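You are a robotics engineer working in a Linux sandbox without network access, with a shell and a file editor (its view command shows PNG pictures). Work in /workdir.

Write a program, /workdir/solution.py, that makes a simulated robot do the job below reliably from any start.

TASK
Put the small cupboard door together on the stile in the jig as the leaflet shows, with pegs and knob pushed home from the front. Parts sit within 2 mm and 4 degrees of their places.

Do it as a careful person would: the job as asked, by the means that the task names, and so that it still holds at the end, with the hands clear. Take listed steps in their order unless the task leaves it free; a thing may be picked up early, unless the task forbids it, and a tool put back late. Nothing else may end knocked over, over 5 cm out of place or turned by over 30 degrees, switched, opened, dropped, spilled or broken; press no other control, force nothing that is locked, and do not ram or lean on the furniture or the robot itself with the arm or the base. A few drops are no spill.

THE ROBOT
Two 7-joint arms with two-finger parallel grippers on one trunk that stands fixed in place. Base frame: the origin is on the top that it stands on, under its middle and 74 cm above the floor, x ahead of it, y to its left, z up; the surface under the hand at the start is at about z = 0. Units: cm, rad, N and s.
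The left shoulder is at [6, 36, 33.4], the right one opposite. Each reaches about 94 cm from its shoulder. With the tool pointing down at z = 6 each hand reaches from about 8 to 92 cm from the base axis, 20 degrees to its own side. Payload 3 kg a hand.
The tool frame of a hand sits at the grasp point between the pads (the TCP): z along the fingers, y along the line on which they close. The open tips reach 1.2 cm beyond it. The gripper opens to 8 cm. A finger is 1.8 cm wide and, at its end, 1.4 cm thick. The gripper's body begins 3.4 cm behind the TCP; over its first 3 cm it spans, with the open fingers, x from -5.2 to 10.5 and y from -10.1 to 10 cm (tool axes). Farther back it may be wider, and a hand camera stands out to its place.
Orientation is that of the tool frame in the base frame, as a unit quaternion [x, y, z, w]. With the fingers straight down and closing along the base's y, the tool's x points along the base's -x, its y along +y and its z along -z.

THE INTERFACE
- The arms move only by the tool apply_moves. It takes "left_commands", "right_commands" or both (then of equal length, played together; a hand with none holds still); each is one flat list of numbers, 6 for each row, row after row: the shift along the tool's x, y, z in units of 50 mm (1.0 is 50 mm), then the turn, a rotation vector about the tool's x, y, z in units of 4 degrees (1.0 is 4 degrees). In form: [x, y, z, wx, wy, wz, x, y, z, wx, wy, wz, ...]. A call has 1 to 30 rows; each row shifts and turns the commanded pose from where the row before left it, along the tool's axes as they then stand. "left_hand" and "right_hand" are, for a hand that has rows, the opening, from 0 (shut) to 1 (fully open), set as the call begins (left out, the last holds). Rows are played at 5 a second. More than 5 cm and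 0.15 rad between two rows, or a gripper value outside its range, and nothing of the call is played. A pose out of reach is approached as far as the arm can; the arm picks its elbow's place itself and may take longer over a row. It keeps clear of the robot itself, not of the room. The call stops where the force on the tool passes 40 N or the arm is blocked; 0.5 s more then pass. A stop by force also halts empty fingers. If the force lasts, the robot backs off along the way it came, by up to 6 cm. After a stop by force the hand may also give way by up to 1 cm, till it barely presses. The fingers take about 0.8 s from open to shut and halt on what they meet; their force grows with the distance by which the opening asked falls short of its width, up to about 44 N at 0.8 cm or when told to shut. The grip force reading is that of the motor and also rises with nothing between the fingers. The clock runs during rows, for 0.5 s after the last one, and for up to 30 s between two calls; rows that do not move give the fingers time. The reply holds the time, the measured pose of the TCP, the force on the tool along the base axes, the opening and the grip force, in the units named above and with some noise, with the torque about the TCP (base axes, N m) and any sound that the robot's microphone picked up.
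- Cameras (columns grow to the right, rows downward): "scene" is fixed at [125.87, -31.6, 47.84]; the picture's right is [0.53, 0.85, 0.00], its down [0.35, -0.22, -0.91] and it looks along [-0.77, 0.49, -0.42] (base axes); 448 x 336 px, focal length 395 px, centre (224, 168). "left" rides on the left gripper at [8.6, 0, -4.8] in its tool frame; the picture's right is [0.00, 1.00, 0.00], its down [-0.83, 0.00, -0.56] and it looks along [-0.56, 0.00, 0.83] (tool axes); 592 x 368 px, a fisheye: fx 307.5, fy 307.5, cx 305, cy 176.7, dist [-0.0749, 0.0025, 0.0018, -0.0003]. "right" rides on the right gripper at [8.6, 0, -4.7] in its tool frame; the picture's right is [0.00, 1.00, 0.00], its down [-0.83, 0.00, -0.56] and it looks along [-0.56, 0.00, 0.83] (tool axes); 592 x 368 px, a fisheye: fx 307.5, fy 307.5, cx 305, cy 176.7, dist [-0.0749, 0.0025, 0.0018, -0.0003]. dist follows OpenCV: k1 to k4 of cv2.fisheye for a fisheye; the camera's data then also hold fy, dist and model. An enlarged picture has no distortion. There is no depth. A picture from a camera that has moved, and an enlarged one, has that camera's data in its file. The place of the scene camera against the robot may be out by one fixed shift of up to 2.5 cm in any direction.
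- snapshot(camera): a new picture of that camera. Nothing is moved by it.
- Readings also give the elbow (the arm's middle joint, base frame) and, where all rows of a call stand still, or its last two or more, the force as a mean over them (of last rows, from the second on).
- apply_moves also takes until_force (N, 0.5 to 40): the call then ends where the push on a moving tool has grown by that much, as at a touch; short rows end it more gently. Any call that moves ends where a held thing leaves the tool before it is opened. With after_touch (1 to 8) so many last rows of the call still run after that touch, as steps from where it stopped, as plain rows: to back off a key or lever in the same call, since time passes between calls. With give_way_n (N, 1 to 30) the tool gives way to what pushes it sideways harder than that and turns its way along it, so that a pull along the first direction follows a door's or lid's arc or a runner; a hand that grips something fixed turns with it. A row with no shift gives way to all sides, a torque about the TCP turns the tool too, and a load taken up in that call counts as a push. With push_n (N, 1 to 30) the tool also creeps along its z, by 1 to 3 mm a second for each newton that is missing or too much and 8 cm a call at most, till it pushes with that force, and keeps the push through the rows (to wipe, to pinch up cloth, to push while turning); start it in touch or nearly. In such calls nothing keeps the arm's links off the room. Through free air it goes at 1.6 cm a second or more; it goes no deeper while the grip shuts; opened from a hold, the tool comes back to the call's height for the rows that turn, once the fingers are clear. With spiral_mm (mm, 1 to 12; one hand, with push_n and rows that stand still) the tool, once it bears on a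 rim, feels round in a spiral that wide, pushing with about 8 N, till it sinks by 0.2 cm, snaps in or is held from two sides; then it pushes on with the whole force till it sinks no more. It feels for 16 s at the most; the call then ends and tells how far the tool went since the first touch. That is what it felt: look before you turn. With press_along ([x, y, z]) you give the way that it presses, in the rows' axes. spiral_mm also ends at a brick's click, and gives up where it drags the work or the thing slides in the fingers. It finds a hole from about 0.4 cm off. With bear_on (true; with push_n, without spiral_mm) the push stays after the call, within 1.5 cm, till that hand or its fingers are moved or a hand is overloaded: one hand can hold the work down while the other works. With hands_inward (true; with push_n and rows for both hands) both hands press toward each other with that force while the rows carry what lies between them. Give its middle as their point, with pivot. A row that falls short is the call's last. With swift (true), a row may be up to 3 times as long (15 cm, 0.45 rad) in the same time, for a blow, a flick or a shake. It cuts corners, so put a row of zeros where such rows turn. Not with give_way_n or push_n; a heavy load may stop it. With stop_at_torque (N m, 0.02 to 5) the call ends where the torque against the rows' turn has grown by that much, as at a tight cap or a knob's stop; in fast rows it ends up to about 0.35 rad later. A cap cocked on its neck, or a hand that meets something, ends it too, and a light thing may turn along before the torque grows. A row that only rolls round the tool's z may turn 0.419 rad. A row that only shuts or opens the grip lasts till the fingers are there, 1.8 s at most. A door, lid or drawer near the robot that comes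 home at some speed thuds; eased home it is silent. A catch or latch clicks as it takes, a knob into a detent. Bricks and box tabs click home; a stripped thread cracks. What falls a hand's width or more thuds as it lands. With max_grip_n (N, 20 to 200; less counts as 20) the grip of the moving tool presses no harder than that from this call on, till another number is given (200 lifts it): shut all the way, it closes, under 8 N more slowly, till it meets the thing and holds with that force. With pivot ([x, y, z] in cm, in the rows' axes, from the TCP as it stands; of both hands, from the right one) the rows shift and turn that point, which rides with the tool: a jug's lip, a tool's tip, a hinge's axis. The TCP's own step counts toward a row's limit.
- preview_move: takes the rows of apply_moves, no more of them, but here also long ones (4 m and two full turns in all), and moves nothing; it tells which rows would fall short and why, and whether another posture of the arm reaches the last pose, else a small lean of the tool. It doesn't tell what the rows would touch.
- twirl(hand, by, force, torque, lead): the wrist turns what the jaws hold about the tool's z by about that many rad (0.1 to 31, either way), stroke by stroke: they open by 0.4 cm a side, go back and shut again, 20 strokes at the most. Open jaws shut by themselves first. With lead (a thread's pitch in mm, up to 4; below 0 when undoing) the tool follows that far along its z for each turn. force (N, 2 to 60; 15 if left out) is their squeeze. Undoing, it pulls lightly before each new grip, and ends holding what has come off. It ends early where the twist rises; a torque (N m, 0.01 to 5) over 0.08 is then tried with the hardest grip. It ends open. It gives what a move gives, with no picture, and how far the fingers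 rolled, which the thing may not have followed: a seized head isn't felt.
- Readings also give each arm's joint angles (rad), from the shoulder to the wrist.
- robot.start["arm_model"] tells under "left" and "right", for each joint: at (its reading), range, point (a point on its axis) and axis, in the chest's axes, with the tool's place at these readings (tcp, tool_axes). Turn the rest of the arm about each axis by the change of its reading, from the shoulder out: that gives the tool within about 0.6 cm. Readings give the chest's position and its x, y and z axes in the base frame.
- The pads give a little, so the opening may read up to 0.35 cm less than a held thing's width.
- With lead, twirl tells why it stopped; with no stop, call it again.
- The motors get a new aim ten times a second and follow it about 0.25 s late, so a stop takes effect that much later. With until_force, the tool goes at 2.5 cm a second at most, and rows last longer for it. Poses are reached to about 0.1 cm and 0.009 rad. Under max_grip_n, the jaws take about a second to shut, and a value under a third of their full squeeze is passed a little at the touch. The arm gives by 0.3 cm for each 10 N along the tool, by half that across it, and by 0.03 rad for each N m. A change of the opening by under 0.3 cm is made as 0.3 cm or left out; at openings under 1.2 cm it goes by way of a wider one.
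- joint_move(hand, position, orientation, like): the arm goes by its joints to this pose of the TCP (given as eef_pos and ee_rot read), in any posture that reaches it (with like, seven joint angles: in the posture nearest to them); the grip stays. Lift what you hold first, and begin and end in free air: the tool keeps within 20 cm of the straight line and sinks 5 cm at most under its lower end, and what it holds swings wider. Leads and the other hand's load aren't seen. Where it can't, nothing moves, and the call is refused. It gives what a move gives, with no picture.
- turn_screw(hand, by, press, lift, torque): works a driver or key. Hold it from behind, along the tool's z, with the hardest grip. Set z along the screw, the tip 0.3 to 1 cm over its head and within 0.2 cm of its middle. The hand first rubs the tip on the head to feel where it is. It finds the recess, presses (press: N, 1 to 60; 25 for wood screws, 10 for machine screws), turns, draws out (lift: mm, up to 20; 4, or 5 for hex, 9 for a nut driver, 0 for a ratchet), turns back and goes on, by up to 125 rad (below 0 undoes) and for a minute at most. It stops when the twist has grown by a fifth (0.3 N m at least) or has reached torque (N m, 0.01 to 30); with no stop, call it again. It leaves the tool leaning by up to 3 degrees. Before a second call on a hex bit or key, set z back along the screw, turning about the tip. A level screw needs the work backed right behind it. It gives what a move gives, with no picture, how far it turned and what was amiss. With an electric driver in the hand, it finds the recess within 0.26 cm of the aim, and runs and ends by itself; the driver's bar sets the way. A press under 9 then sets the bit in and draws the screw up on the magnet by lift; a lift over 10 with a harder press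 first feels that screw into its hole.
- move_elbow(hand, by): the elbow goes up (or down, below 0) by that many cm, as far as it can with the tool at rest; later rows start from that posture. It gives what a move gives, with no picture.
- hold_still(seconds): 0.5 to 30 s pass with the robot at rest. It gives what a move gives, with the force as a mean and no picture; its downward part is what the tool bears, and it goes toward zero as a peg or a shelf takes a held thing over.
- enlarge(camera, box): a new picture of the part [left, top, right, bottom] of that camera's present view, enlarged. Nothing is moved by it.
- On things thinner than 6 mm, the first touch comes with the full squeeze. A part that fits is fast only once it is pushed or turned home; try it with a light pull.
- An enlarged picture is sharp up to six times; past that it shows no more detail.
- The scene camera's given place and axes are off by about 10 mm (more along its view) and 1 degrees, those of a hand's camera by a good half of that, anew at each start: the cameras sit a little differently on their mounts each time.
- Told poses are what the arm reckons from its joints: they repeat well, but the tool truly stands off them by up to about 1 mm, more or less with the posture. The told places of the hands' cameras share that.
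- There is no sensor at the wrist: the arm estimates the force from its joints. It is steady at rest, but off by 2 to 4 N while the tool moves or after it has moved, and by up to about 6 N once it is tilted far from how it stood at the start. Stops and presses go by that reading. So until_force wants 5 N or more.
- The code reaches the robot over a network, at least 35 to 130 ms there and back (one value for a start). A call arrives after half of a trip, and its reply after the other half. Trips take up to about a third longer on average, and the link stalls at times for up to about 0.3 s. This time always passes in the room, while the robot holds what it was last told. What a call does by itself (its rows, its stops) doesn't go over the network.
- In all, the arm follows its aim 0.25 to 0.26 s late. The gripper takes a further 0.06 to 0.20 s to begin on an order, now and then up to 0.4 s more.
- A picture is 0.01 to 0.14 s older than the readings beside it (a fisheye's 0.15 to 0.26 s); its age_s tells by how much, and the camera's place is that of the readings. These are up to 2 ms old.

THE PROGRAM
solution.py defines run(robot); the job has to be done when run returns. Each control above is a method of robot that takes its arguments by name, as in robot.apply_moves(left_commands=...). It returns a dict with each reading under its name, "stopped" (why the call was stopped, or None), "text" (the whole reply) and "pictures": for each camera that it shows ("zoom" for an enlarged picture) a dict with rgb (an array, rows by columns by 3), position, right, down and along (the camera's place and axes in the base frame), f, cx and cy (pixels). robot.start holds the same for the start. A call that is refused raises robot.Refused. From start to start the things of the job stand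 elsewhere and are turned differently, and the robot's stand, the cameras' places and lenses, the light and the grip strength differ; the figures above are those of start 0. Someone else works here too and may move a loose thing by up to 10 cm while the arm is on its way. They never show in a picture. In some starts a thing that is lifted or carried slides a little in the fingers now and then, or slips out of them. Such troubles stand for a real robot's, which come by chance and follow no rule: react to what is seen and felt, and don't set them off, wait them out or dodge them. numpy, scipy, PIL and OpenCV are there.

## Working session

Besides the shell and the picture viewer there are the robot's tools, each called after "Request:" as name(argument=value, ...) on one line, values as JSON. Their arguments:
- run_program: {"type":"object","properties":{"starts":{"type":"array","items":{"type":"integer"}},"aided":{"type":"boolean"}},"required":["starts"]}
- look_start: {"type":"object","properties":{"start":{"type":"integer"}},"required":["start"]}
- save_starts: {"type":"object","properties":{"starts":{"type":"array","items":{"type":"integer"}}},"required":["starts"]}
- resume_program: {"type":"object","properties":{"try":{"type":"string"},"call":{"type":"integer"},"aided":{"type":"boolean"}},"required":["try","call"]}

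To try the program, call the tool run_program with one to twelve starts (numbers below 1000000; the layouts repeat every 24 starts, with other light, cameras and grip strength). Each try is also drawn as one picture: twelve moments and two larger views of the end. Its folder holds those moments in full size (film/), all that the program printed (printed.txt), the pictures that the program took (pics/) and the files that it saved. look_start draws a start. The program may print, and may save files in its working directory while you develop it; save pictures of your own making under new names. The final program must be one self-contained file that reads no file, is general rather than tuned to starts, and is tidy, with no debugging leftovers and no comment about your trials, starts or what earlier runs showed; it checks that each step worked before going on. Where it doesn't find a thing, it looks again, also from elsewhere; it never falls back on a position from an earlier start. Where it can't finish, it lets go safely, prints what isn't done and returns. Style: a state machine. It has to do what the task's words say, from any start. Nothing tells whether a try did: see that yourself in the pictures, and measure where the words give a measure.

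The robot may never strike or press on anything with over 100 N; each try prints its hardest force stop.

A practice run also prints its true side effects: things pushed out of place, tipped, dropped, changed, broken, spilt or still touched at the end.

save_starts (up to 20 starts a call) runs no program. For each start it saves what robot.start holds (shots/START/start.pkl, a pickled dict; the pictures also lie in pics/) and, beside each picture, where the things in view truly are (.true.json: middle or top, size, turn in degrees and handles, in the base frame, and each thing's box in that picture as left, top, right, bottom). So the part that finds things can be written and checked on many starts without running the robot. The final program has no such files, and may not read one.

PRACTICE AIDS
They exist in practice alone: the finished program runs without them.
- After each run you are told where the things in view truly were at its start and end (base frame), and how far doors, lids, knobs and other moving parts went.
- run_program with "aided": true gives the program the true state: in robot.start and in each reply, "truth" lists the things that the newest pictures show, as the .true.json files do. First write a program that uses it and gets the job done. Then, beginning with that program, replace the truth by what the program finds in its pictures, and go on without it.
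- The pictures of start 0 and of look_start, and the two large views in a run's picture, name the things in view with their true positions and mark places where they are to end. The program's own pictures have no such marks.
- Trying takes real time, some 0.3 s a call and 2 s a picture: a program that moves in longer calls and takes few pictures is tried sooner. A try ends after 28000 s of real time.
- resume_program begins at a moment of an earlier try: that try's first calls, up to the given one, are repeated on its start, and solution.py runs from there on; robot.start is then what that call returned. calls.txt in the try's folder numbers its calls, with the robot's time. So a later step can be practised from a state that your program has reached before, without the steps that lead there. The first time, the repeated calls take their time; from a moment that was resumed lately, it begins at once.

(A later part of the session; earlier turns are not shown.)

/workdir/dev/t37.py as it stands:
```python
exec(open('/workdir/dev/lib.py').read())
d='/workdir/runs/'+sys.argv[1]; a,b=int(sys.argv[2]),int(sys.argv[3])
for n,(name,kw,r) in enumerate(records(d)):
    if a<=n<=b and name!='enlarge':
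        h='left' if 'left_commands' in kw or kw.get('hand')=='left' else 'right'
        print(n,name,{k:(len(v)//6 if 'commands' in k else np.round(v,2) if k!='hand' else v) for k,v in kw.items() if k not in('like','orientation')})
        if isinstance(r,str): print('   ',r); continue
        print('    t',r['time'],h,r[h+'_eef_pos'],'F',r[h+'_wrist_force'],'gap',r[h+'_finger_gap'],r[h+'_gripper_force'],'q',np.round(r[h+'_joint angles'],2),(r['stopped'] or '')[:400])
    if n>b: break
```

```bash
cd /workdir; cat dev/tr.py; python3 dev/tr.py 036_start41 "knob stile" 0 95 | awk '{k=$0; sub(/^[0-9]+ [a-z_]+ /,"",k); if(k!=p) print; p=k}' | head -20; python3 dev/t37.py 036_start41 50 90 | cut -c1-170
```

```text
import pickle,sys
# usage: tr.py run name from to : changes of the true pose of things with that name
d,name,a,b=sys.argv[1],sys.argv[2],int(sys.argv[3]),int(sys.argv[4])
import numpy as np
f=open(f'/workdir/runs/{d}/rec.pkl','rb'); n=-1; seen=set(); B=None
c,s=np.cos(np.radians(135)),np.sin(np.radians(135)); R=np.array([[c,s,0],[-s,c,0],[0,0,1]])
while n<b:
    try: nm,kw,r=pickle.load(f)
    except EOFError: break
    n+=1
    if not isinstance(r,str) and r.get('truth'):
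        for t in r['truth']:
            if t['name']=='door board': B=np.array(t['centre'][:2]+[0])
        for t in r['truth']:
            if name in t['name']:
                k=(tuple(t['centre']),t['yaw'],t['tilt'])
                if k not in seen and n>=a: print(n,t['name'],np.round(R@(np.array(t['centre'])-B),2),t['yaw'],t['tilt'])
                seen.add(k)
0 knob stile [  0.   -11.03   3.  ] 135.0 180
44 knob stile [ 3.18 -3.32  3.  ] 138.0 180
51 apply_moves {'right_hand': np.float64(0.68), 'right_commands': 1}
    t 120.3 right [39.06, -48.58, 45.97] F [0.5, -0.1, 0.2] gap 5.4 0.0 q [-0.37 -0.65  0.01  2.36  0.    1.44 -0.37] 
52 joint_move {'hand': 'left', 'position': array([ 50.54, -12.99,  33.39])}
    t 122.6 left [50.54, -13.09, 33.39] F [3.0, -0.5, 1.6] gap 8.0 0.0 q [ 0.65  0.44  0.09  1.46  0.37  1.4  -0.56] 
53 joint_move {'hand': 'left', 'position': array([39.03, 48.6 , 46.  ])}
    t 125.9 left [39.1, 48.52, 45.99] F [1.3, -0.8, 0.2] gap 8.0 0.0 q [-0.37 -0.65  0.    2.35  0.    1.44 -0.36] 
54 hold_still {'seconds': np.float64(0.7)}
    t 127.2 right [39.04, -48.61, 45.97] F [1.9, 1.1, 0.7] gap 5.4 0.2 q [-0.37 -0.65  0.01  2.36  0.    1.44 -0.37] 
55 joint_move {'hand': 'right', 'position': array([ 45.93, -31.72,  10.98])}
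    t 130.0 right [45.96, -31.74, 11.0] F [3.4, -3.8, 1.6] gap 5.4 0.1 q [-0.07  0.6   0.    1.95  0.33  1.69 -0.61] 
56 hold_still {'seconds': np.float64(0.7)}
    t 131.2 right [45.95, -31.74, 11.0] F [3.7, -3.4, 1.7] gap 5.4 0.1 q [-0.07  0.6   0.    1.95  0.33  1.69 -0.61] 
59 apply_moves {'right_commands': 3}
    t 133.1 right [43.08, -30.35, 9.44] F [5.6, -5.0, 1.5] gap 5.4 0.0 q [-0.06  0.57  0.02  2.06  0.35  1.61 -0.62] 
60 apply_moves {'until_force': np.int64(9), 'right_commands': 7}
    t 135.1 right [40.26, -29.06, 7.96] F [4.7, -5.9, 1.4] gap 5.4 0.1 q [-0.04  0.55  0.03  2.15  0.37  1.53 -0.63] 
61 apply_moves {'right_hand': np.float64(0.0), 'right_commands': 1}
    t 136.2 right [40.23, -29.03, 7.95] F [3.4, -3.6, 0.3] gap 3.12 33.0 q [-0.04  0.55  0.03  2.16  0.37  1.52 -0.63] 
62 apply_moves {'right_commands': 6}
    t 138.0 right [40.18, -29.0, 13.97] F [3.9, -4.1, -0.1] gap 3.12 32.7 q [-0.05  0.41  0.03  2.19  0.37  1.63 -0.6 ] 
63 joint_move {'hand': 'right', 'position': array([ 55.72, -26.22,  19.86])}
    t 139.2 right [55.69, -26.24, 19.86] F [0.3, -3.1, 0.7] gap 3.12 32.8 q [ 0.13  0.33  0.01  1.94  0.15  1.37 -0.61] 
64 joint_move {'hand': 'right', 'position': array([ 71.28, -23.46,   9.78])}
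    t 141.0 right [71.33, -23.42, 9.73] F [-0.4, 1.4, -1.0] gap 3.12 32.5 q [ 0.2   0.63 -0.    1.82 -0.12  0.62 -0.76] 
65 hold_still {'seconds': np.float64(0.7)}
    t 142.2 right [71.32, -23.44, 9.75] F [-0.4, 1.4, -0.8] gap 3.12 32.6 q [ 0.2   0.63 -0.    1.82 -0.12  0.62 -0.76] 
68 apply_moves {'right_commands': 4}
    t 144.6 right [71.19, -23.45, 4.93] F [1.6, 1.0, -0.3] gap 3.12 32.6 q [ 0.2   0.73 -0.01  1.8  -0.13  0.54 -0.74] 
69 apply_moves {'until_force': np.int64(6), 'right_commands': 6}
    t 146.4 right [71.21, -23.45, 3.77] F [-0.4, 1.4, 2.2] gap 3.12 32.9 q [ 0.2   0.75 -0.01  1.79 -0.13  0.53 -0.74] stopped in row 6 (right hand): the force on the too
70 apply_moves {'right_hand': np.float64(0.5), 'right_commands': 1}
    t 147.4 right [71.2, -23.45, 3.76] F [-0.1, 1.5, 1.4] gap 4.03 0.1 q [ 0.2   0.75 -0.01  1.79 -0.13  0.53 -0.74] 
71 apply_moves {'right_commands': 5}
    t 149.1 right [70.53, -23.08, 10.69] F [1.4, 1.4, 0.5] gap 4.03 0.0 q [ 0.2   0.6   0.    1.85 -0.13  0.62 -0.74] 
75 apply_moves {'right_hand': np.float64(0.0), 'right_commands': 1}
    t 161.4 right [70.54, -23.08, 10.69] F [1.4, 1.3, 0.3] gap 0.0 24.3 q [ 0.2   0.6   0.    1.85 -0.13  0.62 -0.74] 
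76 joint_move {'hand': 'right', 'position': array([ 70.1 , -22.87,  16.71])}
    t 162.4 right [70.06, -22.92, 16.76] F [1.3, 0.1, 0.2] gap 0.0 24.5 q [ 0.2   0.48  0.02  1.87 -0.12  0.72 -0.75] 
77 joint_move {'hand': 'right', 'position': array([ 33.74, -12.43,   9.89])}
    t 164.5 right [33.71, -12.43, 9.93] F [1.5, 0.5, -0.2] gap 0.0 24.6 q [ 0.51  0.05  0.2   2.7  -0.08  0.59 -0.08] 
78 hold_still {'seconds': np.float64(0.7)}
    t 165.8 right [33.75, -12.44, 9.91] F [1.3, 0.5, -0.3] gap 0.0 24.3 q [ 0.51  0.06  0.2   2.7  -0.08  0.59 -0.09] 
81 apply_moves {'right_commands': 4}
    t 167.8 right [32.94, -13.35, 4.23] F [0.6, 1.4, 1.5] gap 0.0 24.7 q [ 0.57  0.23  0.12  2.71 -0.16  0.41 -0.03] 
82 apply_moves {'until_force': np.int64(5), 'right_commands': 4}
    t 169.2 right [32.82, -13.44, 3.1] F [1.6, 0.3, 1.5] gap 0.0 24.3 q [ 0.57  0.27  0.1   2.71 -0.18  0.38 -0.02] 
83 apply_moves {'until_force': np.int64(8), 'right_commands': 30}
    t 175.8 right [43.51, -23.38, 3.03] F [0.5, 0.2, 1.5] gap 0.0 24.9 q [ 0.35  0.34 -0.02  2.57 -0.18  0.44 -0.24] 
84 apply_moves {'until_force': np.int64(8), 'right_commands': 30}
    t 182.3 right [53.66, -34.48, 3.0] F [0.1, 0.3, 0.0] gap 0.0 25.0 q [ 0.14  0.46 -0.08  2.33 -0.18  0.53 -0.51] 
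85 apply_moves {'until_force': np.int64(8), 'right_commands': 8}
    t 184.5 right [56.31, -37.46, 3.04] F [0.4, 1.3, 1.3] gap 0.0 24.2 q [ 0.09  0.51 -0.09  2.24 -0.18  0.56 -0.58] 
86 apply_moves {'right_commands': 2}
    t 185.5 right [55.88, -37.02, 3.23] F [2.2, -0.8, 1.2] gap 0.0 24.2 q [ 0.1   0.49 -0.09  2.26 -0.18  0.56 -0.56] 
87 apply_moves {'right_commands': 5}
    t 187.0 right [56.96, -36.03, 10.05] F [0.9, -0.9, 0.4] gap 0.0 24.6 q [ 0.1   0.35 -0.08  2.24 -0.17  0.72 -0.57] 
```

Request:
run_program(starts=[24,52,77,78,32,38,55,83,46], aided=true)

```text
start 24: the program ran to its end; ended at 206 s after 96 calls; force stops 0; side effects: none; picture: runs/037_start24/film.png
truly, at the start (base frame, cm): knob stile middle [58.3, 11.7, 3.0], turned 135.0 degrees; end rail middle [83.5, -5.2, 2.4], turned -178.0 degrees; middle rail middle [78.7, -0.8, 8.3], turned -57.0 degrees; end rail middle [49.4, -10.2, 2.4], turned -151.0 degrees; cherry door panel middle [30.1, 18.7, 6.5], turned 135.0 degrees; cherry door panel middle [24.8, 13.4, 6.5], turned 135.0 degrees; walnut peg middle [45.4, 24.8, 3.2], turned 135.0 degrees; walnut peg middle [42.2, 28.0, 3.2], turned 135.0 degrees; walnut peg middle [39.0, 31.2, 3.2], turned 135.0 degrees; walnut peg middle [35.8, 34.4, 3.2], turned 135.0 degrees; walnut door knob middle [36.2, 24.9, 3.2], turned 135.0 degrees; hinge stile middle [47.0, 0.3, 6.0], turned 135.0 degrees; door board middle [50.6, 3.9, 3.6], turned 135.0 degrees; cupboard door leaflet middle [27.8, -17.7, 13.3], turned 127.0 degrees
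truly, at the end (base frame, cm): knob stile middle [58.3, 11.7, 3.0], turned 135.0 degrees; end rail middle [69.7, -23.7, 2.4], turned -30.0 degrees; middle rail middle [78.7, -0.8, 8.3], turned -57.0 degrees; end rail middle [49.4, -10.2, 2.4], turned -151.0 degrees; cherry door panel middle [30.1, 18.7, 6.5], turned 135.0 degrees; cherry door panel middle [24.8, 13.4, 6.5], turned 135.0 degrees; walnut peg middle [45.4, 24.8, 3.2], turned 135.0 degrees; walnut peg middle [42.2, 28.0, 3.2], turned 135.0 degrees; walnut peg middle [39.0, 31.2, 3.2], turned 135.0 degrees; walnut peg middle [35.8, 34.4, 3.2], turned 135.0 degrees; walnut door knob middle [36.2, 24.9, 3.2], turned 135.0 degrees; hinge stile middle [47.0, 0.3, 6.0], turned 135.0 degrees; door board middle [50.6, 3.9, 3.6], turned 135.0 degrees; cupboard door leaflet middle [27.8, -17.7, 13.3], turned 127.0 degrees; large toy wheel middle [98.3, -54.3, 17.9], turned -46.0 degrees
real 379 cpu 92

start 52: the program ran to its end; ended at 593 s after 252 calls; force stops 0; side effects: none; picture: runs/037_start52/film.png
truly, at the start (base frame, cm): knob stile middle [61.9, 29.3, 3.0], turned 135.0 degrees; end rail middle [74.3, 24.9, 2.4], turned -174.0 degrees; middle rail middle [48.7, 10.3, 4.4], turned -120.0 degrees; end rail middle [49.4, 8.8, 2.4], turned 55.0 degrees; cherry door panel middle [33.6, 36.4, 6.5], turned 135.0 degrees; cherry door panel middle [28.3, 31.1, 6.5], turned 135.0 degrees; walnut peg middle [48.9, 42.5, 3.2], turned 135.0 degrees; walnut peg middle [45.7, 45.7, 3.2], turned 135.0 degrees; walnut peg middle [42.5, 48.9, 3.2], turned 135.0 degrees; walnut peg middle [39.4, 52.1, 3.2], turned 135.0 degrees; walnut door knob middle [39.8, 42.6, 3.2], turned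 135.0 degrees; hinge stile middle [50.6, 18.0, 6.0], turned 135.0 degrees; door board middle [54.1, 21.6, 3.6], turned 135.0 degrees; cupboard door leaflet middle [25.7, 3.0, 13.3], turned 144.0 degrees
truly, at the end (base frame, cm): knob stile middle [61.9, 29.3, 3.0], turned 135.0 degrees; end rail middle [74.3, 24.9, 2.4], turned -174.0 degrees; middle rail middle [68.9, -10.0, 2.4], turned 150.0 degrees; end rail middle [55.3, -1.0, 2.4], turned 22.0 degrees; cherry door panel middle [33.6, 36.4, 6.5], turned 135.0 degrees; cherry door panel middle [28.3, 31.1, 6.5], turned 135.0 degrees; walnut peg middle [48.9, 42.5, 3.2], turned 135.0 degrees; walnut peg middle [45.7, 45.7, 3.2], turned 135.0 degrees; walnut peg middle [42.5, 48.9, 3.2], turned 135.0 degrees; walnut peg middle [39.4, 52.1, 3.2], turned 135.0 degrees; walnut door knob middle [39.8, 42.6, 3.2], turned 135.0 degrees; hinge stile middle [50.6, 18.0, 6.0], turned 135.0 degrees; door board middle [54.1, 21.6, 3.6], turned 135.0 degrees; cupboard door leaflet middle [25.7, 3.0, 13.3], turned 144.0 degrees; folded orange t-shirt middle [44.4, -51.8, 3.1], turned -44.0 degrees
real 925 cpu 289

start 77: the program ran to its end; ended at 156 s after 80 calls; force stops 0; side effects: none; picture: runs/037_start77/film.png
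truly, at the start (base frame, cm): knob stile middle [54.8, 8.1, 3.0], turned 135.0 degrees; end rail middle [40.2, -10.5, 2.4], turned 8.0 degrees; middle rail middle [64.7, -16.0, 5.0], turned -36.0 degrees; end rail middle [47.1, -20.7, 2.4], turned -153.0 degrees; cherry door panel middle [26.5, 15.2, 6.5], turned 135.0 degrees; cherry door panel middle [21.2, 9.9, 6.5], turned 135.0 degrees; walnut peg middle [41.8, 21.3, 3.2], turned 135.0 degrees; walnut peg middle [38.6, 24.5, 3.2], turned 135.0 degrees; walnut peg middle [35.5, 27.7, 3.2], turned 135.0 degrees; walnut peg middle [32.3, 30.9, 3.2], turned 135.0 degrees; walnut door knob middle [32.7, 21.4, 3.2], turned 135.0 degrees; hinge stile middle [43.5, -3.2, 6.0], turned 135.0 degrees; door board middle [47.0, 0.3, 3.6], turned 135.0 degrees
truly, at the end (base frame, cm): knob stile middle [54.8, 8.1, 3.0], turned 135.0 degrees; end rail middle [34.5, 13.0, 2.4], turned 150.0 degrees; middle rail middle [64.7, -16.0, 5.0], turned -36.0 degrees; end rail middle [47.1, -20.7, 2.4], turned -153.0 degrees; cherry door panel middle [26.5, 15.2, 6.5], turned 135.0 degrees; cherry door panel middle [21.2, 9.9, 6.5], turned 135.0 degrees; walnut peg middle [41.8, 21.3, 3.2], turned 135.0 degrees; walnut peg middle [38.6, 24.5, 3.2], turned 135.0 degrees; walnut peg middle [35.5, 27.7, 3.2], turned 135.0 degrees; walnut peg middle [32.3, 30.9, 3.2], turned 135.0 degrees; walnut door knob middle [32.7, 21.4, 3.2], turned 135.0 degrees; hinge stile middle [43.5, -3.2, 6.0], turned 135.0 degrees; door board middle [47.0, 0.3, 3.6], turned 135.0 degrees; cupboard door leaflet middle [29.3, -30.1, 13.3], turned 129.0 degrees; headed axle peg middle [35.3, 13.9, -34.3], turned -135.0 degrees
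real 301 cpu 57

start 78: the program ran to its end; ended at 148 s after 83 calls; force stops 0; side effects: none; picture: runs/037_start78/film.png
truly, at the start (base frame, cm): knob stile middle [54.8, 15.2, 3.0], turned 135.0 degrees; end rail middle [58.1, -4.7, 2.4], turned 1.0 degrees; middle rail middle [78.8, -9.8, 2.4], turned 9.0 degrees; end rail middle [64.9, -1.6, 2.4], turned 36.0 degrees; cherry door panel middle [26.5, 22.3, 6.5], turned 135.0 degrees; cherry door panel middle [21.2, 17.0, 6.5], turned 135.0 degrees; walnut peg middle [41.8, 28.4, 3.2], turned 135.0 degrees; walnut peg middle [38.6, 31.6, 3.2], turned 135.0 degrees; walnut peg middle [35.5, 34.8, 3.2], turned 135.0 degrees; walnut peg middle [32.3, 37.9, 3.2], turned 135.0 degrees; walnut door knob middle [32.7, 28.5, 3.2], turned 135.0 degrees; hinge stile middle [43.5, 3.9, 6.0], turned 135.0 degrees; door board middle [47.0, 7.4, 3.6], turned 135.0 degrees
truly, at the end (base frame, cm): knob stile middle [54.8, 15.2, 3.0], turned 135.0 degrees; end rail middle [67.4, -18.7, 2.4], turned -60.0 degrees; middle rail middle [78.8, -9.8, 2.4], turned 9.0 degrees; end rail middle [64.9, -1.6, 2.4], turned 36.0 degrees; cherry door panel middle [26.5, 22.3, 6.5], turned 135.0 degrees; cherry door panel middle [21.2, 17.0, 6.5], turned 135.0 degrees; walnut peg middle [41.8, 28.4, 3.2], turned 135.0 degrees; walnut peg middle [38.6, 31.6, 3.2], turned 135.0 degrees; walnut peg middle [35.5, 34.8, 3.2], turned 135.0 degrees; walnut peg middle [32.3, 37.9, 3.2], turned 135.0 degrees; walnut door knob middle [32.7, 28.5, 3.2], turned 135.0 degrees; hinge stile middle [43.5, 3.9, 6.0], turned 135.0 degrees; door board middle [47.0, 7.4, 3.6], turned 135.0 degrees; cupboard door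 leaflet middle [24.4, -20.9, 13.3], turned 122.0 degrees; large toy wheel middle [95.0, -50.5, 16.5], turned -46.0 degrees; large toy wheel middle [94.8, -50.8, 17.9], turned -46.0 degrees
real 282 cpu 56

start 32: the program ran to its end; ended at 201 s after 106 calls; force stops 0; side effects: none; picture: runs/037_start32/film.png
truly, at the start (base frame, cm): knob stile middle [51.3, 4.6, 3.0], turned 135.0 degrees; end rail middle [59.0, -24.4, 2.4], turned -140.0 degrees; middle rail middle [41.0, -19.0, 2.4], turned 17.0 degrees; end rail middle [70.8, -10.6, 2.4], turned -118.0 degrees; cherry door panel middle [23.0, 11.7, 6.5], turned 135.0 degrees; cherry door panel middle [17.7, 6.4, 6.5], turned 135.0 degrees; walnut peg middle [38.3, 17.8, 3.2], turned 135.0 degrees; walnut peg middle [35.1, 21.0, 3.2], turned 135.0 degrees; walnut peg middle [31.9, 24.1, 3.2], turned 135.0 degrees; walnut peg middle [28.7, 27.3, 3.2], turned 135.0 degrees; walnut door knob middle [29.2, 17.8, 3.2], turned 135.0 degrees; hinge stile middle [40.0, -6.7, 6.0], turned 135.0 degrees; door board middle [43.5, -3.2, 3.6], turned 135.0 degrees; cupboard door leaflet middle [20.2, -21.9, 13.3], turned 136.0 degrees
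truly, at the end (base frame, cm): knob stile middle [51.3, 4.6, 3.0], turned 135.0 degrees; end rail middle [59.0, -24.4, 2.4], turned -140.0 degrees; middle rail middle [48.1, -25.0, 2.4], turned 17.0 degrees; end rail middle [70.8, -10.6, 2.4], turned -118.0 degrees; cherry door panel middle [23.0, 11.7, 6.5], turned 135.0 degrees; cherry door panel middle [17.7, 6.4, 6.5], turned 135.0 degrees; walnut peg middle [38.3, 17.8, 3.2], turned 135.0 degrees; walnut peg middle [35.1, 21.0, 3.2], turned 135.0 degrees; walnut peg middle [31.9, 24.1, 3.2], turned 135.0 degrees; walnut peg middle [28.8, 27.3, 3.2], turned 135.0 degrees; walnut door knob middle [29.2, 17.8, 3.2], turned 135.0 degrees; cupboard door leaflet middle [20.2, -21.9, 13.3], turned 136.0 degrees; hinge stile middle [40.0, -6.7, 6.0], turned 135.0 degrees; door board middle [43.5, -3.2, 3.6], turned 135.0 degrees
real 312 cpu 50

start 38: the program ran to its end; ended at 152 s after 81 calls; force stops 0; side effects: none; picture: runs/037_start38/film.png
truly, at the start (base frame, cm): knob stile middle [54.8, 15.2, 3.0], turned 135.0 degrees; end rail middle [66.3, 12.1, 2.4], turned 31.0 degrees; middle rail middle [52.7, -18.5, 2.4], turned -121.0 degrees; end rail middle [33.8, -2.3, 2.4], turned -121.0 degrees; cherry door panel middle [26.5, 22.3, 6.5], turned 135.0 degrees; cherry door panel middle [21.2, 17.0, 6.5], turned 135.0 degrees; walnut peg middle [41.8, 28.4, 3.2], turned 135.0 degrees; walnut peg middle [38.7, 31.6, 3.2], turned 135.0 degrees; walnut peg middle [35.5, 34.7, 3.2], turned 135.0 degrees; walnut peg middle [32.3, 37.9, 3.2], turned 135.0 degrees; walnut door knob middle [32.7, 28.5, 3.2], turned 135.0 degrees; hinge stile middle [43.5, 3.9, 6.0], turned 135.0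 degrees; door board middle [47.0, 7.4, 3.6], turned 135.0 degrees; cupboard door leaflet middle [20.1, -20.7, 13.3], turned 133.0 degrees
truly, at the end (base frame, cm): knob stile middle [54.8, 15.2, 3.0], turned 135.0 degrees; end rail middle [66.3, 12.1, 2.4], turned 31.0 degrees; middle rail middle [52.7, -18.5, 2.4], turned -121.0 degrees; end rail middle [61.5, -1.4, 2.4], turned -120.0 degrees; cherry door panel middle [26.5, 22.3, 6.5], turned 135.0 degrees; cherry door panel middle [21.2, 17.0, 6.5], turned 135.0 degrees; walnut peg middle [41.8, 28.4, 3.2], turned 135.0 degrees; walnut peg middle [38.7, 31.6, 3.2], turned 135.0 degrees; walnut peg middle [35.5, 34.7, 3.2], turned 135.0 degrees; walnut peg middle [32.3, 37.9, 3.2], turned 135.0 degrees; walnut door knob middle [32.7, 28.5, 3.2], turned 135.0 degrees; hinge stile middle [43.5, 3.9, 6.0], turned 135.0 degrees; door board middle [47.0, 7.4, 3.6], turned 135.0 degrees; cupboard door leaflet middle [20.1, -20.7, 13.3], turned 133.0 degrees
real 288 cpu 58

start 55: the program ran to its end; ended at 144 s after 72 calls; force stops 0; side effects: none; picture: runs/037_start55/film.png
truly, at the start (base frame, cm): knob stile middle [54.8, 8.1, 3.0], turned 135.0 degrees; end rail middle [67.9, -12.5, 8.3], turned 15.0 degrees; middle rail middle [70.4, -18.3, 2.4], turned 140.0 degrees; end rail middle [63.2, -6.1, 2.4], turned 49.0 degrees; cherry door panel middle [26.5, 15.2, 6.5], turned 135.0 degrees; cherry door panel middle [21.2, 9.9, 6.5], turned 135.0 degrees; walnut peg middle [41.8, 21.3, 3.2], turned 135.0 degrees; walnut peg middle [38.6, 24.5, 3.2], turned 135.0 degrees; walnut peg middle [35.5, 27.7, 3.2], turned 135.0 degrees; walnut peg middle [32.3, 30.9, 3.2],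 turned 135.0 degrees; walnut door knob middle [32.7, 21.4, 3.2], turned 135.0 degrees; hinge stile middle [43.5, -3.2, 6.0], turned 135.0 degrees; door board middle [47.0, 0.3, 3.6], turned 135.0 degrees; cupboard door leaflet middle [27.3, -22.1, 13.3], turned 134.0 degrees
truly, at the end (base frame, cm): knob stile middle [54.8, 8.1, 3.0], turned 135.0 degrees; end rail middle [67.9, -12.5, 8.3], turned 15.0 degrees; middle rail middle [66.3, -22.3, 2.4], turned 133.0 degrees; end rail middle [63.2, -6.1, 2.4], turned 49.0 degrees; cherry door panel middle [26.5, 15.2, 6.5], turned 135.0 degrees; cherry door panel middle [21.2, 9.9, 6.5], turned 135.0 degrees; walnut peg middle [41.8, 21.3, 3.2], turned 135.0 degrees; walnut peg middle [38.7, 24.5, 3.2], turned 135.0 degrees; walnut peg middle [35.5, 27.7, 3.2], turned 135.0 degrees; walnut peg middle [32.3, 30.9, 3.2], turned 135.0 degrees; walnut door knob middle [32.7, 21.4, 3.2], turned 135.0 degrees; door board middle [47.0, 0.3, 3.6], turned 135.0 degrees; hinge stile middle [43.5, -3.2, 6.0], turned 135.0 degrees; large toy wheel middle [95.0, -57.6, 16.5], turned -46.0 degrees; cupboard door leaflet middle [27.3, -22.1, 13.3], turned 134.0 degrees; large toy wheel middle [94.7, -57.9, 17.9], turned -46.0 degrees
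real 265 cpu 56

start 83: the program ran to its end; ended at 177 s after 77 calls; force stops 0; side effects: none; picture: runs/037_start83/film.png
truly, at the start (base frame, cm): knob stile middle [61.9, 29.3, 3.0], turned 135.0 degrees; end rail middle [47.7, 12.2, 2.4], turned -125.0 degrees; middle rail middle [74.5, 9.9, 8.3], turned 167.0 degrees; end rail middle [68.4, 16.9, 2.4], turned 55.0 degrees; cherry door panel middle [33.6, 36.4, 6.5], turned 135.0 degrees; cherry door panel middle [28.3, 31.1, 6.5], turned 135.0 degrees; walnut peg middle [48.9, 42.5, 3.2], turned 135.0 degrees; walnut peg middle [45.7, 45.7, 3.2], turned 135.0 degrees; walnut peg middle [42.5, 48.9, 3.2], turned 135.0 degrees; walnut peg middle [39.4, 52.1, 3.2], turned 135.0 degrees; walnut door knob middle [39.8, 42.6, 3.2], turned 135.0 degrees; hinge stile middle [50.6, 18.0, 6.0], turned 135.0 degrees; door board middle [54.1, 21.6, 3.6], turned 135.0 degrees; cupboard door leaflet middle [26.7, 1.9, 13.3], turned 129.0 degrees
truly, at the end (base frame, cm): knob stile middle [61.9, 29.3, 3.0], turned 135.0 degrees; end rail middle [57.7, 1.4, 2.4], turned -140.0 degrees; middle rail middle [74.5, 9.9, 8.3], turned 167.0 degrees; end rail middle [68.4, 16.9, 2.4], turned 56.0 degrees; cherry door panel middle [33.6, 36.4, 6.5], turned 135.0 degrees; cherry door panel middle [28.3, 31.1, 6.5], turned 135.0 degrees; walnut peg middle [48.9, 42.5, 3.2], turned 135.0 degrees; walnut peg middle [45.7, 45.7, 3.2], turned 135.0 degrees; walnut peg middle [42.5, 48.9, 3.2], turned 135.0 degrees; walnut peg middle [39.4, 52.1, 3.2], turned 135.0 degrees; walnut door knob middle [39.8, 42.6, 3.2], turned 135.0 degrees; hinge stile middle [50.6, 18.0, 6.0], turned 135.0 degrees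; door board middle [54.1, 21.6, 3.6], turned 135.0 degrees; cupboard door leaflet middle [26.7, 1.9, 13.3], turned 129.0 degrees
real 327 cpu 71

start 46: the program ran to its end; ended at 138 s after 72 calls; force stops 0; side effects: none; picture: runs/037_start46/film.png
truly, at the start (base frame, cm): knob stile middle [54.8, 8.1, 3.0], turned 135.0 degrees; end rail middle [70.7, -25.2, 2.4], turned 49.0 degrees; middle rail middle [62.6, -7.1, 2.4], turned -84.0 degrees; end rail middle [59.9, 9.4, 2.4], turned -132.0 degrees; cherry door panel middle [26.5, 15.2, 6.5], turned 135.0 degrees; cherry door panel middle [21.2, 9.9, 6.5], turned 135.0 degrees; walnut peg middle [41.8, 21.3, 3.2], turned 135.0 degrees; walnut peg middle [38.6, 24.5, 3.2], turned 135.0 degrees; walnut peg middle [35.5, 27.7, 3.2], turned 135.0 degrees; walnut peg middle [32.3, 30.9, 3.2], turned 135.0 degrees; walnut door knob middle [32.7, 21.4, 3.2], turned 135.0 degrees; hinge stile middle [43.5, -3.2, 6.0], turned 135.0 degrees; door board middle [47.0, 0.4, 3.6], turned 135.0 degrees
truly, at the end (base frame, cm): knob stile middle [54.8, 8.1, 3.0], turned 135.0 degrees; end rail middle [70.7, -25.2, 2.4], turned 49.0 degrees; middle rail middle [62.6, -7.1, 2.4], turned -84.0 degrees; end rail middle [47.9, 20.5, 2.4], turned -133.0 degrees; cherry door panel middle [26.5, 15.2, 6.5], turned 135.0 degrees; cherry door panel middle [21.2, 9.9, 6.5], turned 135.0 degrees; walnut peg middle [41.8, 21.3, 3.2], turned 135.0 degrees; walnut peg middle [38.6, 24.5, 3.2], turned 135.0 degrees; walnut peg middle [35.5, 27.7, 3.2], turned 135.0 degrees; walnut peg middle [32.3, 30.9, 3.2], turned 135.0 degrees; walnut door knob middle [32.7, 21.4, 3.2], turned 135.0 degrees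; door board middle [47.0, 0.4, 3.6], turned 135.0 degrees; hinge stile middle [43.5, -3.2, 6.0], turned 135.0 degrees
real 265 cpu 56
```

```bash
cd /workdir; grep -H "=====\|slid \|!!!\|@@@\|stopped\|sound" runs/037_*/log.txt | cut -c10-220; cat dev/L.sh
```

```text
start24/log.txt:[54 t120] ===== lay rail right 6.0 False x [0.259 0.966 0.   ] z [ 0.184 -0.049 -0.982] at [-33.518   0.068   3.523]
start24/log.txt:[76 t171] ===== lay rail right 0.5 True x [-0.259  0.966 -0.   ] z [-0. -0. -1.] at [-33.    6.    3.1]
start24/log.txt:[96 t205] @@@ all rails can be taken
start32/log.txt:[54 t101] ===== slide left [-9.412 12.903  2.445  1.401  0.841  0.849] [-22.326  15.504   2.401   1.19    1.233   1.242] [-0.006 -0.142 -0.99 ]
start32/log.txt:[65 t136] slid [-0.7  2.6 -0.4] (np.float64(0.07498954410136428), np.float64(0.001886882726475343))
start32/log.txt:[106 t200] @@@ all rails can be taken
start38/log.txt:[58 t107] ===== lay rail left 3.1 False x [0.966 0.259 0.   ] z [ 0.027 -0.101 -0.995] at [-14.568  -3.482   3.326]
start38/log.txt:[81 t152] @@@ all rails can be taken
start46/log.txt:[58 t100] ===== slide right [ -2.756 -15.483   2.46    1.186   1.243   1.244] [ 13.726 -14.709   2.483   1.186   1.243   1.244] [-0.002  0.002 -1.   ]
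start46/log.txt:[67 t135] slid [-0.1 -1.5  0.9] (np.float64(0.043209995985906406), np.float64(0.004423387106355109))
start46/log.txt:[72 t137] @@@ all rails can be taken
start52/log.txt:[84 t188] !!! trouble in SEARCH a rail is not to be found
start52/log.txt:[140 t325] !!! trouble in SEARCH a rail is not to be found
start52/log.txt:[215 t518] ===== lay rail right 1.5 True x [-0.259  0.966 -0.   ] z [ 0. -0. -1.] at [-32.016   8.329   3.1  ]
start52/log.txt:[237 t557] ===== slide left [-5.742 12.418  2.463 -1.298  1.071 -1.102] [-17.417  13.439   2.383  -1.029   1.449  -1.487] [ 0.023 -0.142 -0.99 ]
start52/log.txt:[247 t590] slid [-0.2 -0.6  0.5] (np.float64(0.10173564257927255), np.float64(0.004724736641752493))
start52/log.txt:[252 t592] @@@ all rails can be taken
start55/log.txt:[56 t105] ===== slide right [-29.715  -3.4     2.419   1.569   0.072   0.069] [-29.994   2.584   2.416   1.57   -0.031  -0.033] [-0.207 -0.    -0.978]
start55/log.txt:[67 t141] slid [-0.1  0.2 -1.3] (np.float64(0.04394074369784287), np.float64(0.00509403509725323))
start55/log.txt:[72 t143] @@@ all rails can be taken
start77/log.txt:[57 t107] ===== lay rail left 5.0 False x [ 0.259 -0.966  0.   ] z [ 0.184  0.049 -0.982] at [18.518 -1.932  3.523]
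start77/log.txt:[80 t155] @@@ all rails can be taken
start78/log.txt:[60 t104] ===== lay rail right 4.1 False x [0.259 0.966 0.   ] z [ 0.  0. -1.] at [-31.447   9.796   3.25 ]
start78/log.txt:[83 t148] @@@ all rails can be taken
start83/log.txt:[60 t137] ===== slide right [-2.095 11.115  2.411 -1.115 -1.342  1.335] [-17.     11.131   2.413  -1.243  -1.15    1.144] [-0.005 -0.001 -1.   ]
start83/log.txt:[72 t174] slid [0.5 1.  0.6] (np.float64(0.03923631967723998), np.float64(0.005661992069690796))
start83/log.txt:[77 t176] @@@ all rails can be taken
#!/bin/sh
awk -v a=$2 -v b=$3 '{n=substr($1,2)+0; if(n>=a&&n<=b)print}' runs/$1/log.txt | cut -c1-${4:-170}
```

```bash
cd /workdir; cut -c1-190 runs/037_start52/log.txt | head -150; python3 dev/tr.py 037_start52 rail 0 260
```

```text
[0 t0] --- SURVEY
[30 t54] scene 0.32 0.88
[30 t54] [-0.298 -0.086  0.644  0.003  0.012  0.005] [-0.052 -0.506  1.204 -0.007  0.009 -0.019] [ 0.309  2.001  1.659  0.001 -0.016  0.01 ] 0.01 0.02 0.02 0.03 0.02 0.02 0.02 0.02 0.01 0.01
[30 t54] board board:0.88/1990 hinge:0.92/1898 stile:0.95/1611 panel:0.92/388 panel:0.83/274
[30 t54] find rail 0.85
[30 t54] found rail [-11.909 -16.706   2.404  -0.826   1.689  -1.698]
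[30 t54] find weak rail 0.62
[30 t54] find weak rail 0.62
[31 t54] track 0.85 0.85 [-0.  0. -0.]
[31 t54] --- SEARCH
[54 t123] find weak rail 0.62
[54 t123] find weak rail 0.62
[54 t123] found rail [-5.771 12.395  2.878  1.083  1.262  1.378]
[84 t188] scene 0.88
[84 t188] [-0.332 -0.077  0.634  0.002  0.013  0.005] [-0.123 -0.436  1.175 -0.005  0.01  -0.019] [ 0.321  2.046  1.603  0.002 -0.016  0.009] 0.01 0.01 0.02 0.02 0.03 0.03 0.01 0.02 0.01 0.0
[84 t188] board board:0.88/2000 hinge:0.92/1903 stile:0.96/1619 panel:0.90/404 panel:0.80/333
[84 t188] missing rail 0.44 826
[84 t188] find weak rail 0.62
[84 t188] find weak rail 0.62
[84 t188] !!! trouble in SEARCH a rail is not to be found
[84 t188] --- RECOVER
[86 t220] track 0.85 0.85 [ 0.  0. -0.]
[86 t220] --- SEARCH
[110 t261] find weak rail 0.62
[110 t261] find weak rail 0.62
[140 t325] scene 0.89
[140 t325] [-0.314 -0.079  0.62   0.002  0.013  0.005] [-0.112 -0.422  1.173 -0.005  0.01  -0.019] [ 0.347  2.036  1.578  0.002 -0.017  0.01 ] 0.02 0.01 0.02 0.02 0.02 0.02 0.02 0.02 0.01 0.
[140 t325] board board:0.88/2000 hinge:0.92/1903 stile:0.95/1619 panel:0.90/404 panel:0.78/337
[140 t325] find weak rail 0.62
[140 t325] find weak rail 0.62
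[140 t325] !!! trouble in SEARCH a rail is not to be found
[140 t325] --- RECOVER
[142 t356] track 0.86 0.86 [ 0. -0.  0.]
[142 t356] --- SEARCH
[165 t388] find weak rail 0.74
[165 t388] found rail [-4.085 11.837  4.368  1.081  1.376  1.411]
[165 t388] find weak rail 0.62
[195 t467] scene 0.88
[195 t467] [-0.286 -0.068  0.607  0.003  0.012  0.004] [-0.12  -0.443  1.183 -0.006  0.01  -0.019] [ 0.358  1.982  1.601  0.002 -0.017  0.01 ] 0.02 0.01 0.01 0.02 0.02 0.02 0.01 0.02 0.01 0.
[195 t467] board board:0.88/2000 hinge:0.92/1904 stile:0.96/1620 panel:0.89/404 panel:0.78/346
[195 t467] find weak rail 0.8
[195 t467] found rail [-5.782 12.432  2.439  1.103  1.35   1.308]
[196 t467] track 0.87 0.87 [-0.  0. -0.]
[196 t467] --- SORT
[199 t494] seek rail 0.9 [ 0.047 -0.024 -0.087 -0.009  0.01  -0.015]
[199 t494] groove -1 0.43 0.72 19
[202 t500] seek rail 0.94 [-0.052  0.06   0.058  0.003  0.024  0.019]
[202 t500] groove 1 0.03 0.65 20
[205 t505] seek rail 0.91 [ 0.091  0.019 -0.017  0.006  0.001 -0.004]
[205 t505] groove -1 0.2 0.47 20
[211 t514] seek rail 0.85 [-0.061 -0.241  0.056  0.009 -0.017 -0.   ]
[211 t514] groove 1 0.76 0.77 20
[214 t518] seek rail 0.9 [ 0.035  0.028 -0.025  0.003  0.015  0.008]
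[214 t518] groove 1 0.01 0.73 20
[214 t518] lead 1.0
[215 t518] track 0.87 0.87 [ 0. -0.  0.]
[215 t518] ===== lay rail right 1.5 True x [-0.259  0.966 -0.   ] z [ 0. -0. -1.] at [-32.016   8.329   3.1  ]
[221 t538]   align 0.93 0.95>0.95 [-0.056  0.045 -0.012] 
[221 t538] seek rail 0.88 [-0.01   0.026  0.02  -0.003 -0.001 -0.001]
[224 t544] shut 3.12 3.2 [1.2 0.4 1.2] 31.0
[225 t545] --- LAY_DOWN
[230 t550]   align 0.92 0.94>0.94 [-0.017 -0.011  0.005] 
[230 t550] seek rail 0.89 [ 0.071  0.041  0.026 -0.006 -0.006 -0.007]
[230 t550] measure rail 0.89 door 0.92 hand [ 0.071  0.038  0.024 -0.01  -0.006 -0.007] 0
[236 t557]   align 0.93 0.93>0.93 [-0.023 -0.007 -0.009] 
[236 t557] seek rail 0.88 [ 0.011  0.067  0.048 -0.007 -0.009  0.003]
[237 t557] track 0.89 0.87 [ 0.002 -0.002 -0.   ]
[237 t557] --- SLIDE
[237 t557] ===== slide left [-5.742 12.418  2.463 -1.298  1.071 -1.102] [-17.417  13.439   2.383  -1.029   1.449  -1.487] [ 0.023 -0.142 -0.99 ]
[244 t580]   align 0.95 0.99>0.99 [-0.    -0.02  -0.021] 
[244 t580] seek rail 0.92 [ 0.009  0.002 -0.033 -0.025  0.014  0.   ]
[247 t590] slid [-0.2 -0.6  0.5] (np.float64(0.10173564257927255), np.float64(0.004724736641752493))
[251 t592]   align 0.91 0.89>0.89 [-0.1   -0.096 -0.022] 
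[251 t592] seek rail 0.2 0.82 [-1.603 -0.673  0.001 -0.003  0.004 -0.056]
[252 t592] track 0.89 0.87 [-0.012  0.006  0.   ]
[252 t592] @@@ all rails can be taken
0 end rail [-11.95 -16.62   2.4 ] -174.0 90
0 middle rail [-4.17 11.81  4.4 ] -120.0 90
0 end rail [-5.73 12.37  2.4 ] 55.0 90
225 middle rail [-4.17 11.81 10.4 ] -120.0 90
226 middle rail [-19.45  12.52  17.3 ] -165.0 90
227 middle rail [-32.88  12.09   8.3 ] 151.0 90
231 middle rail [-32.81  11.88   3.5 ] 150.0 90
232 middle rail [-32.81  11.88   2.4 ] 150.0 90
247 end rail [-16.83  15.13   2.4 ] 22.0 90
```

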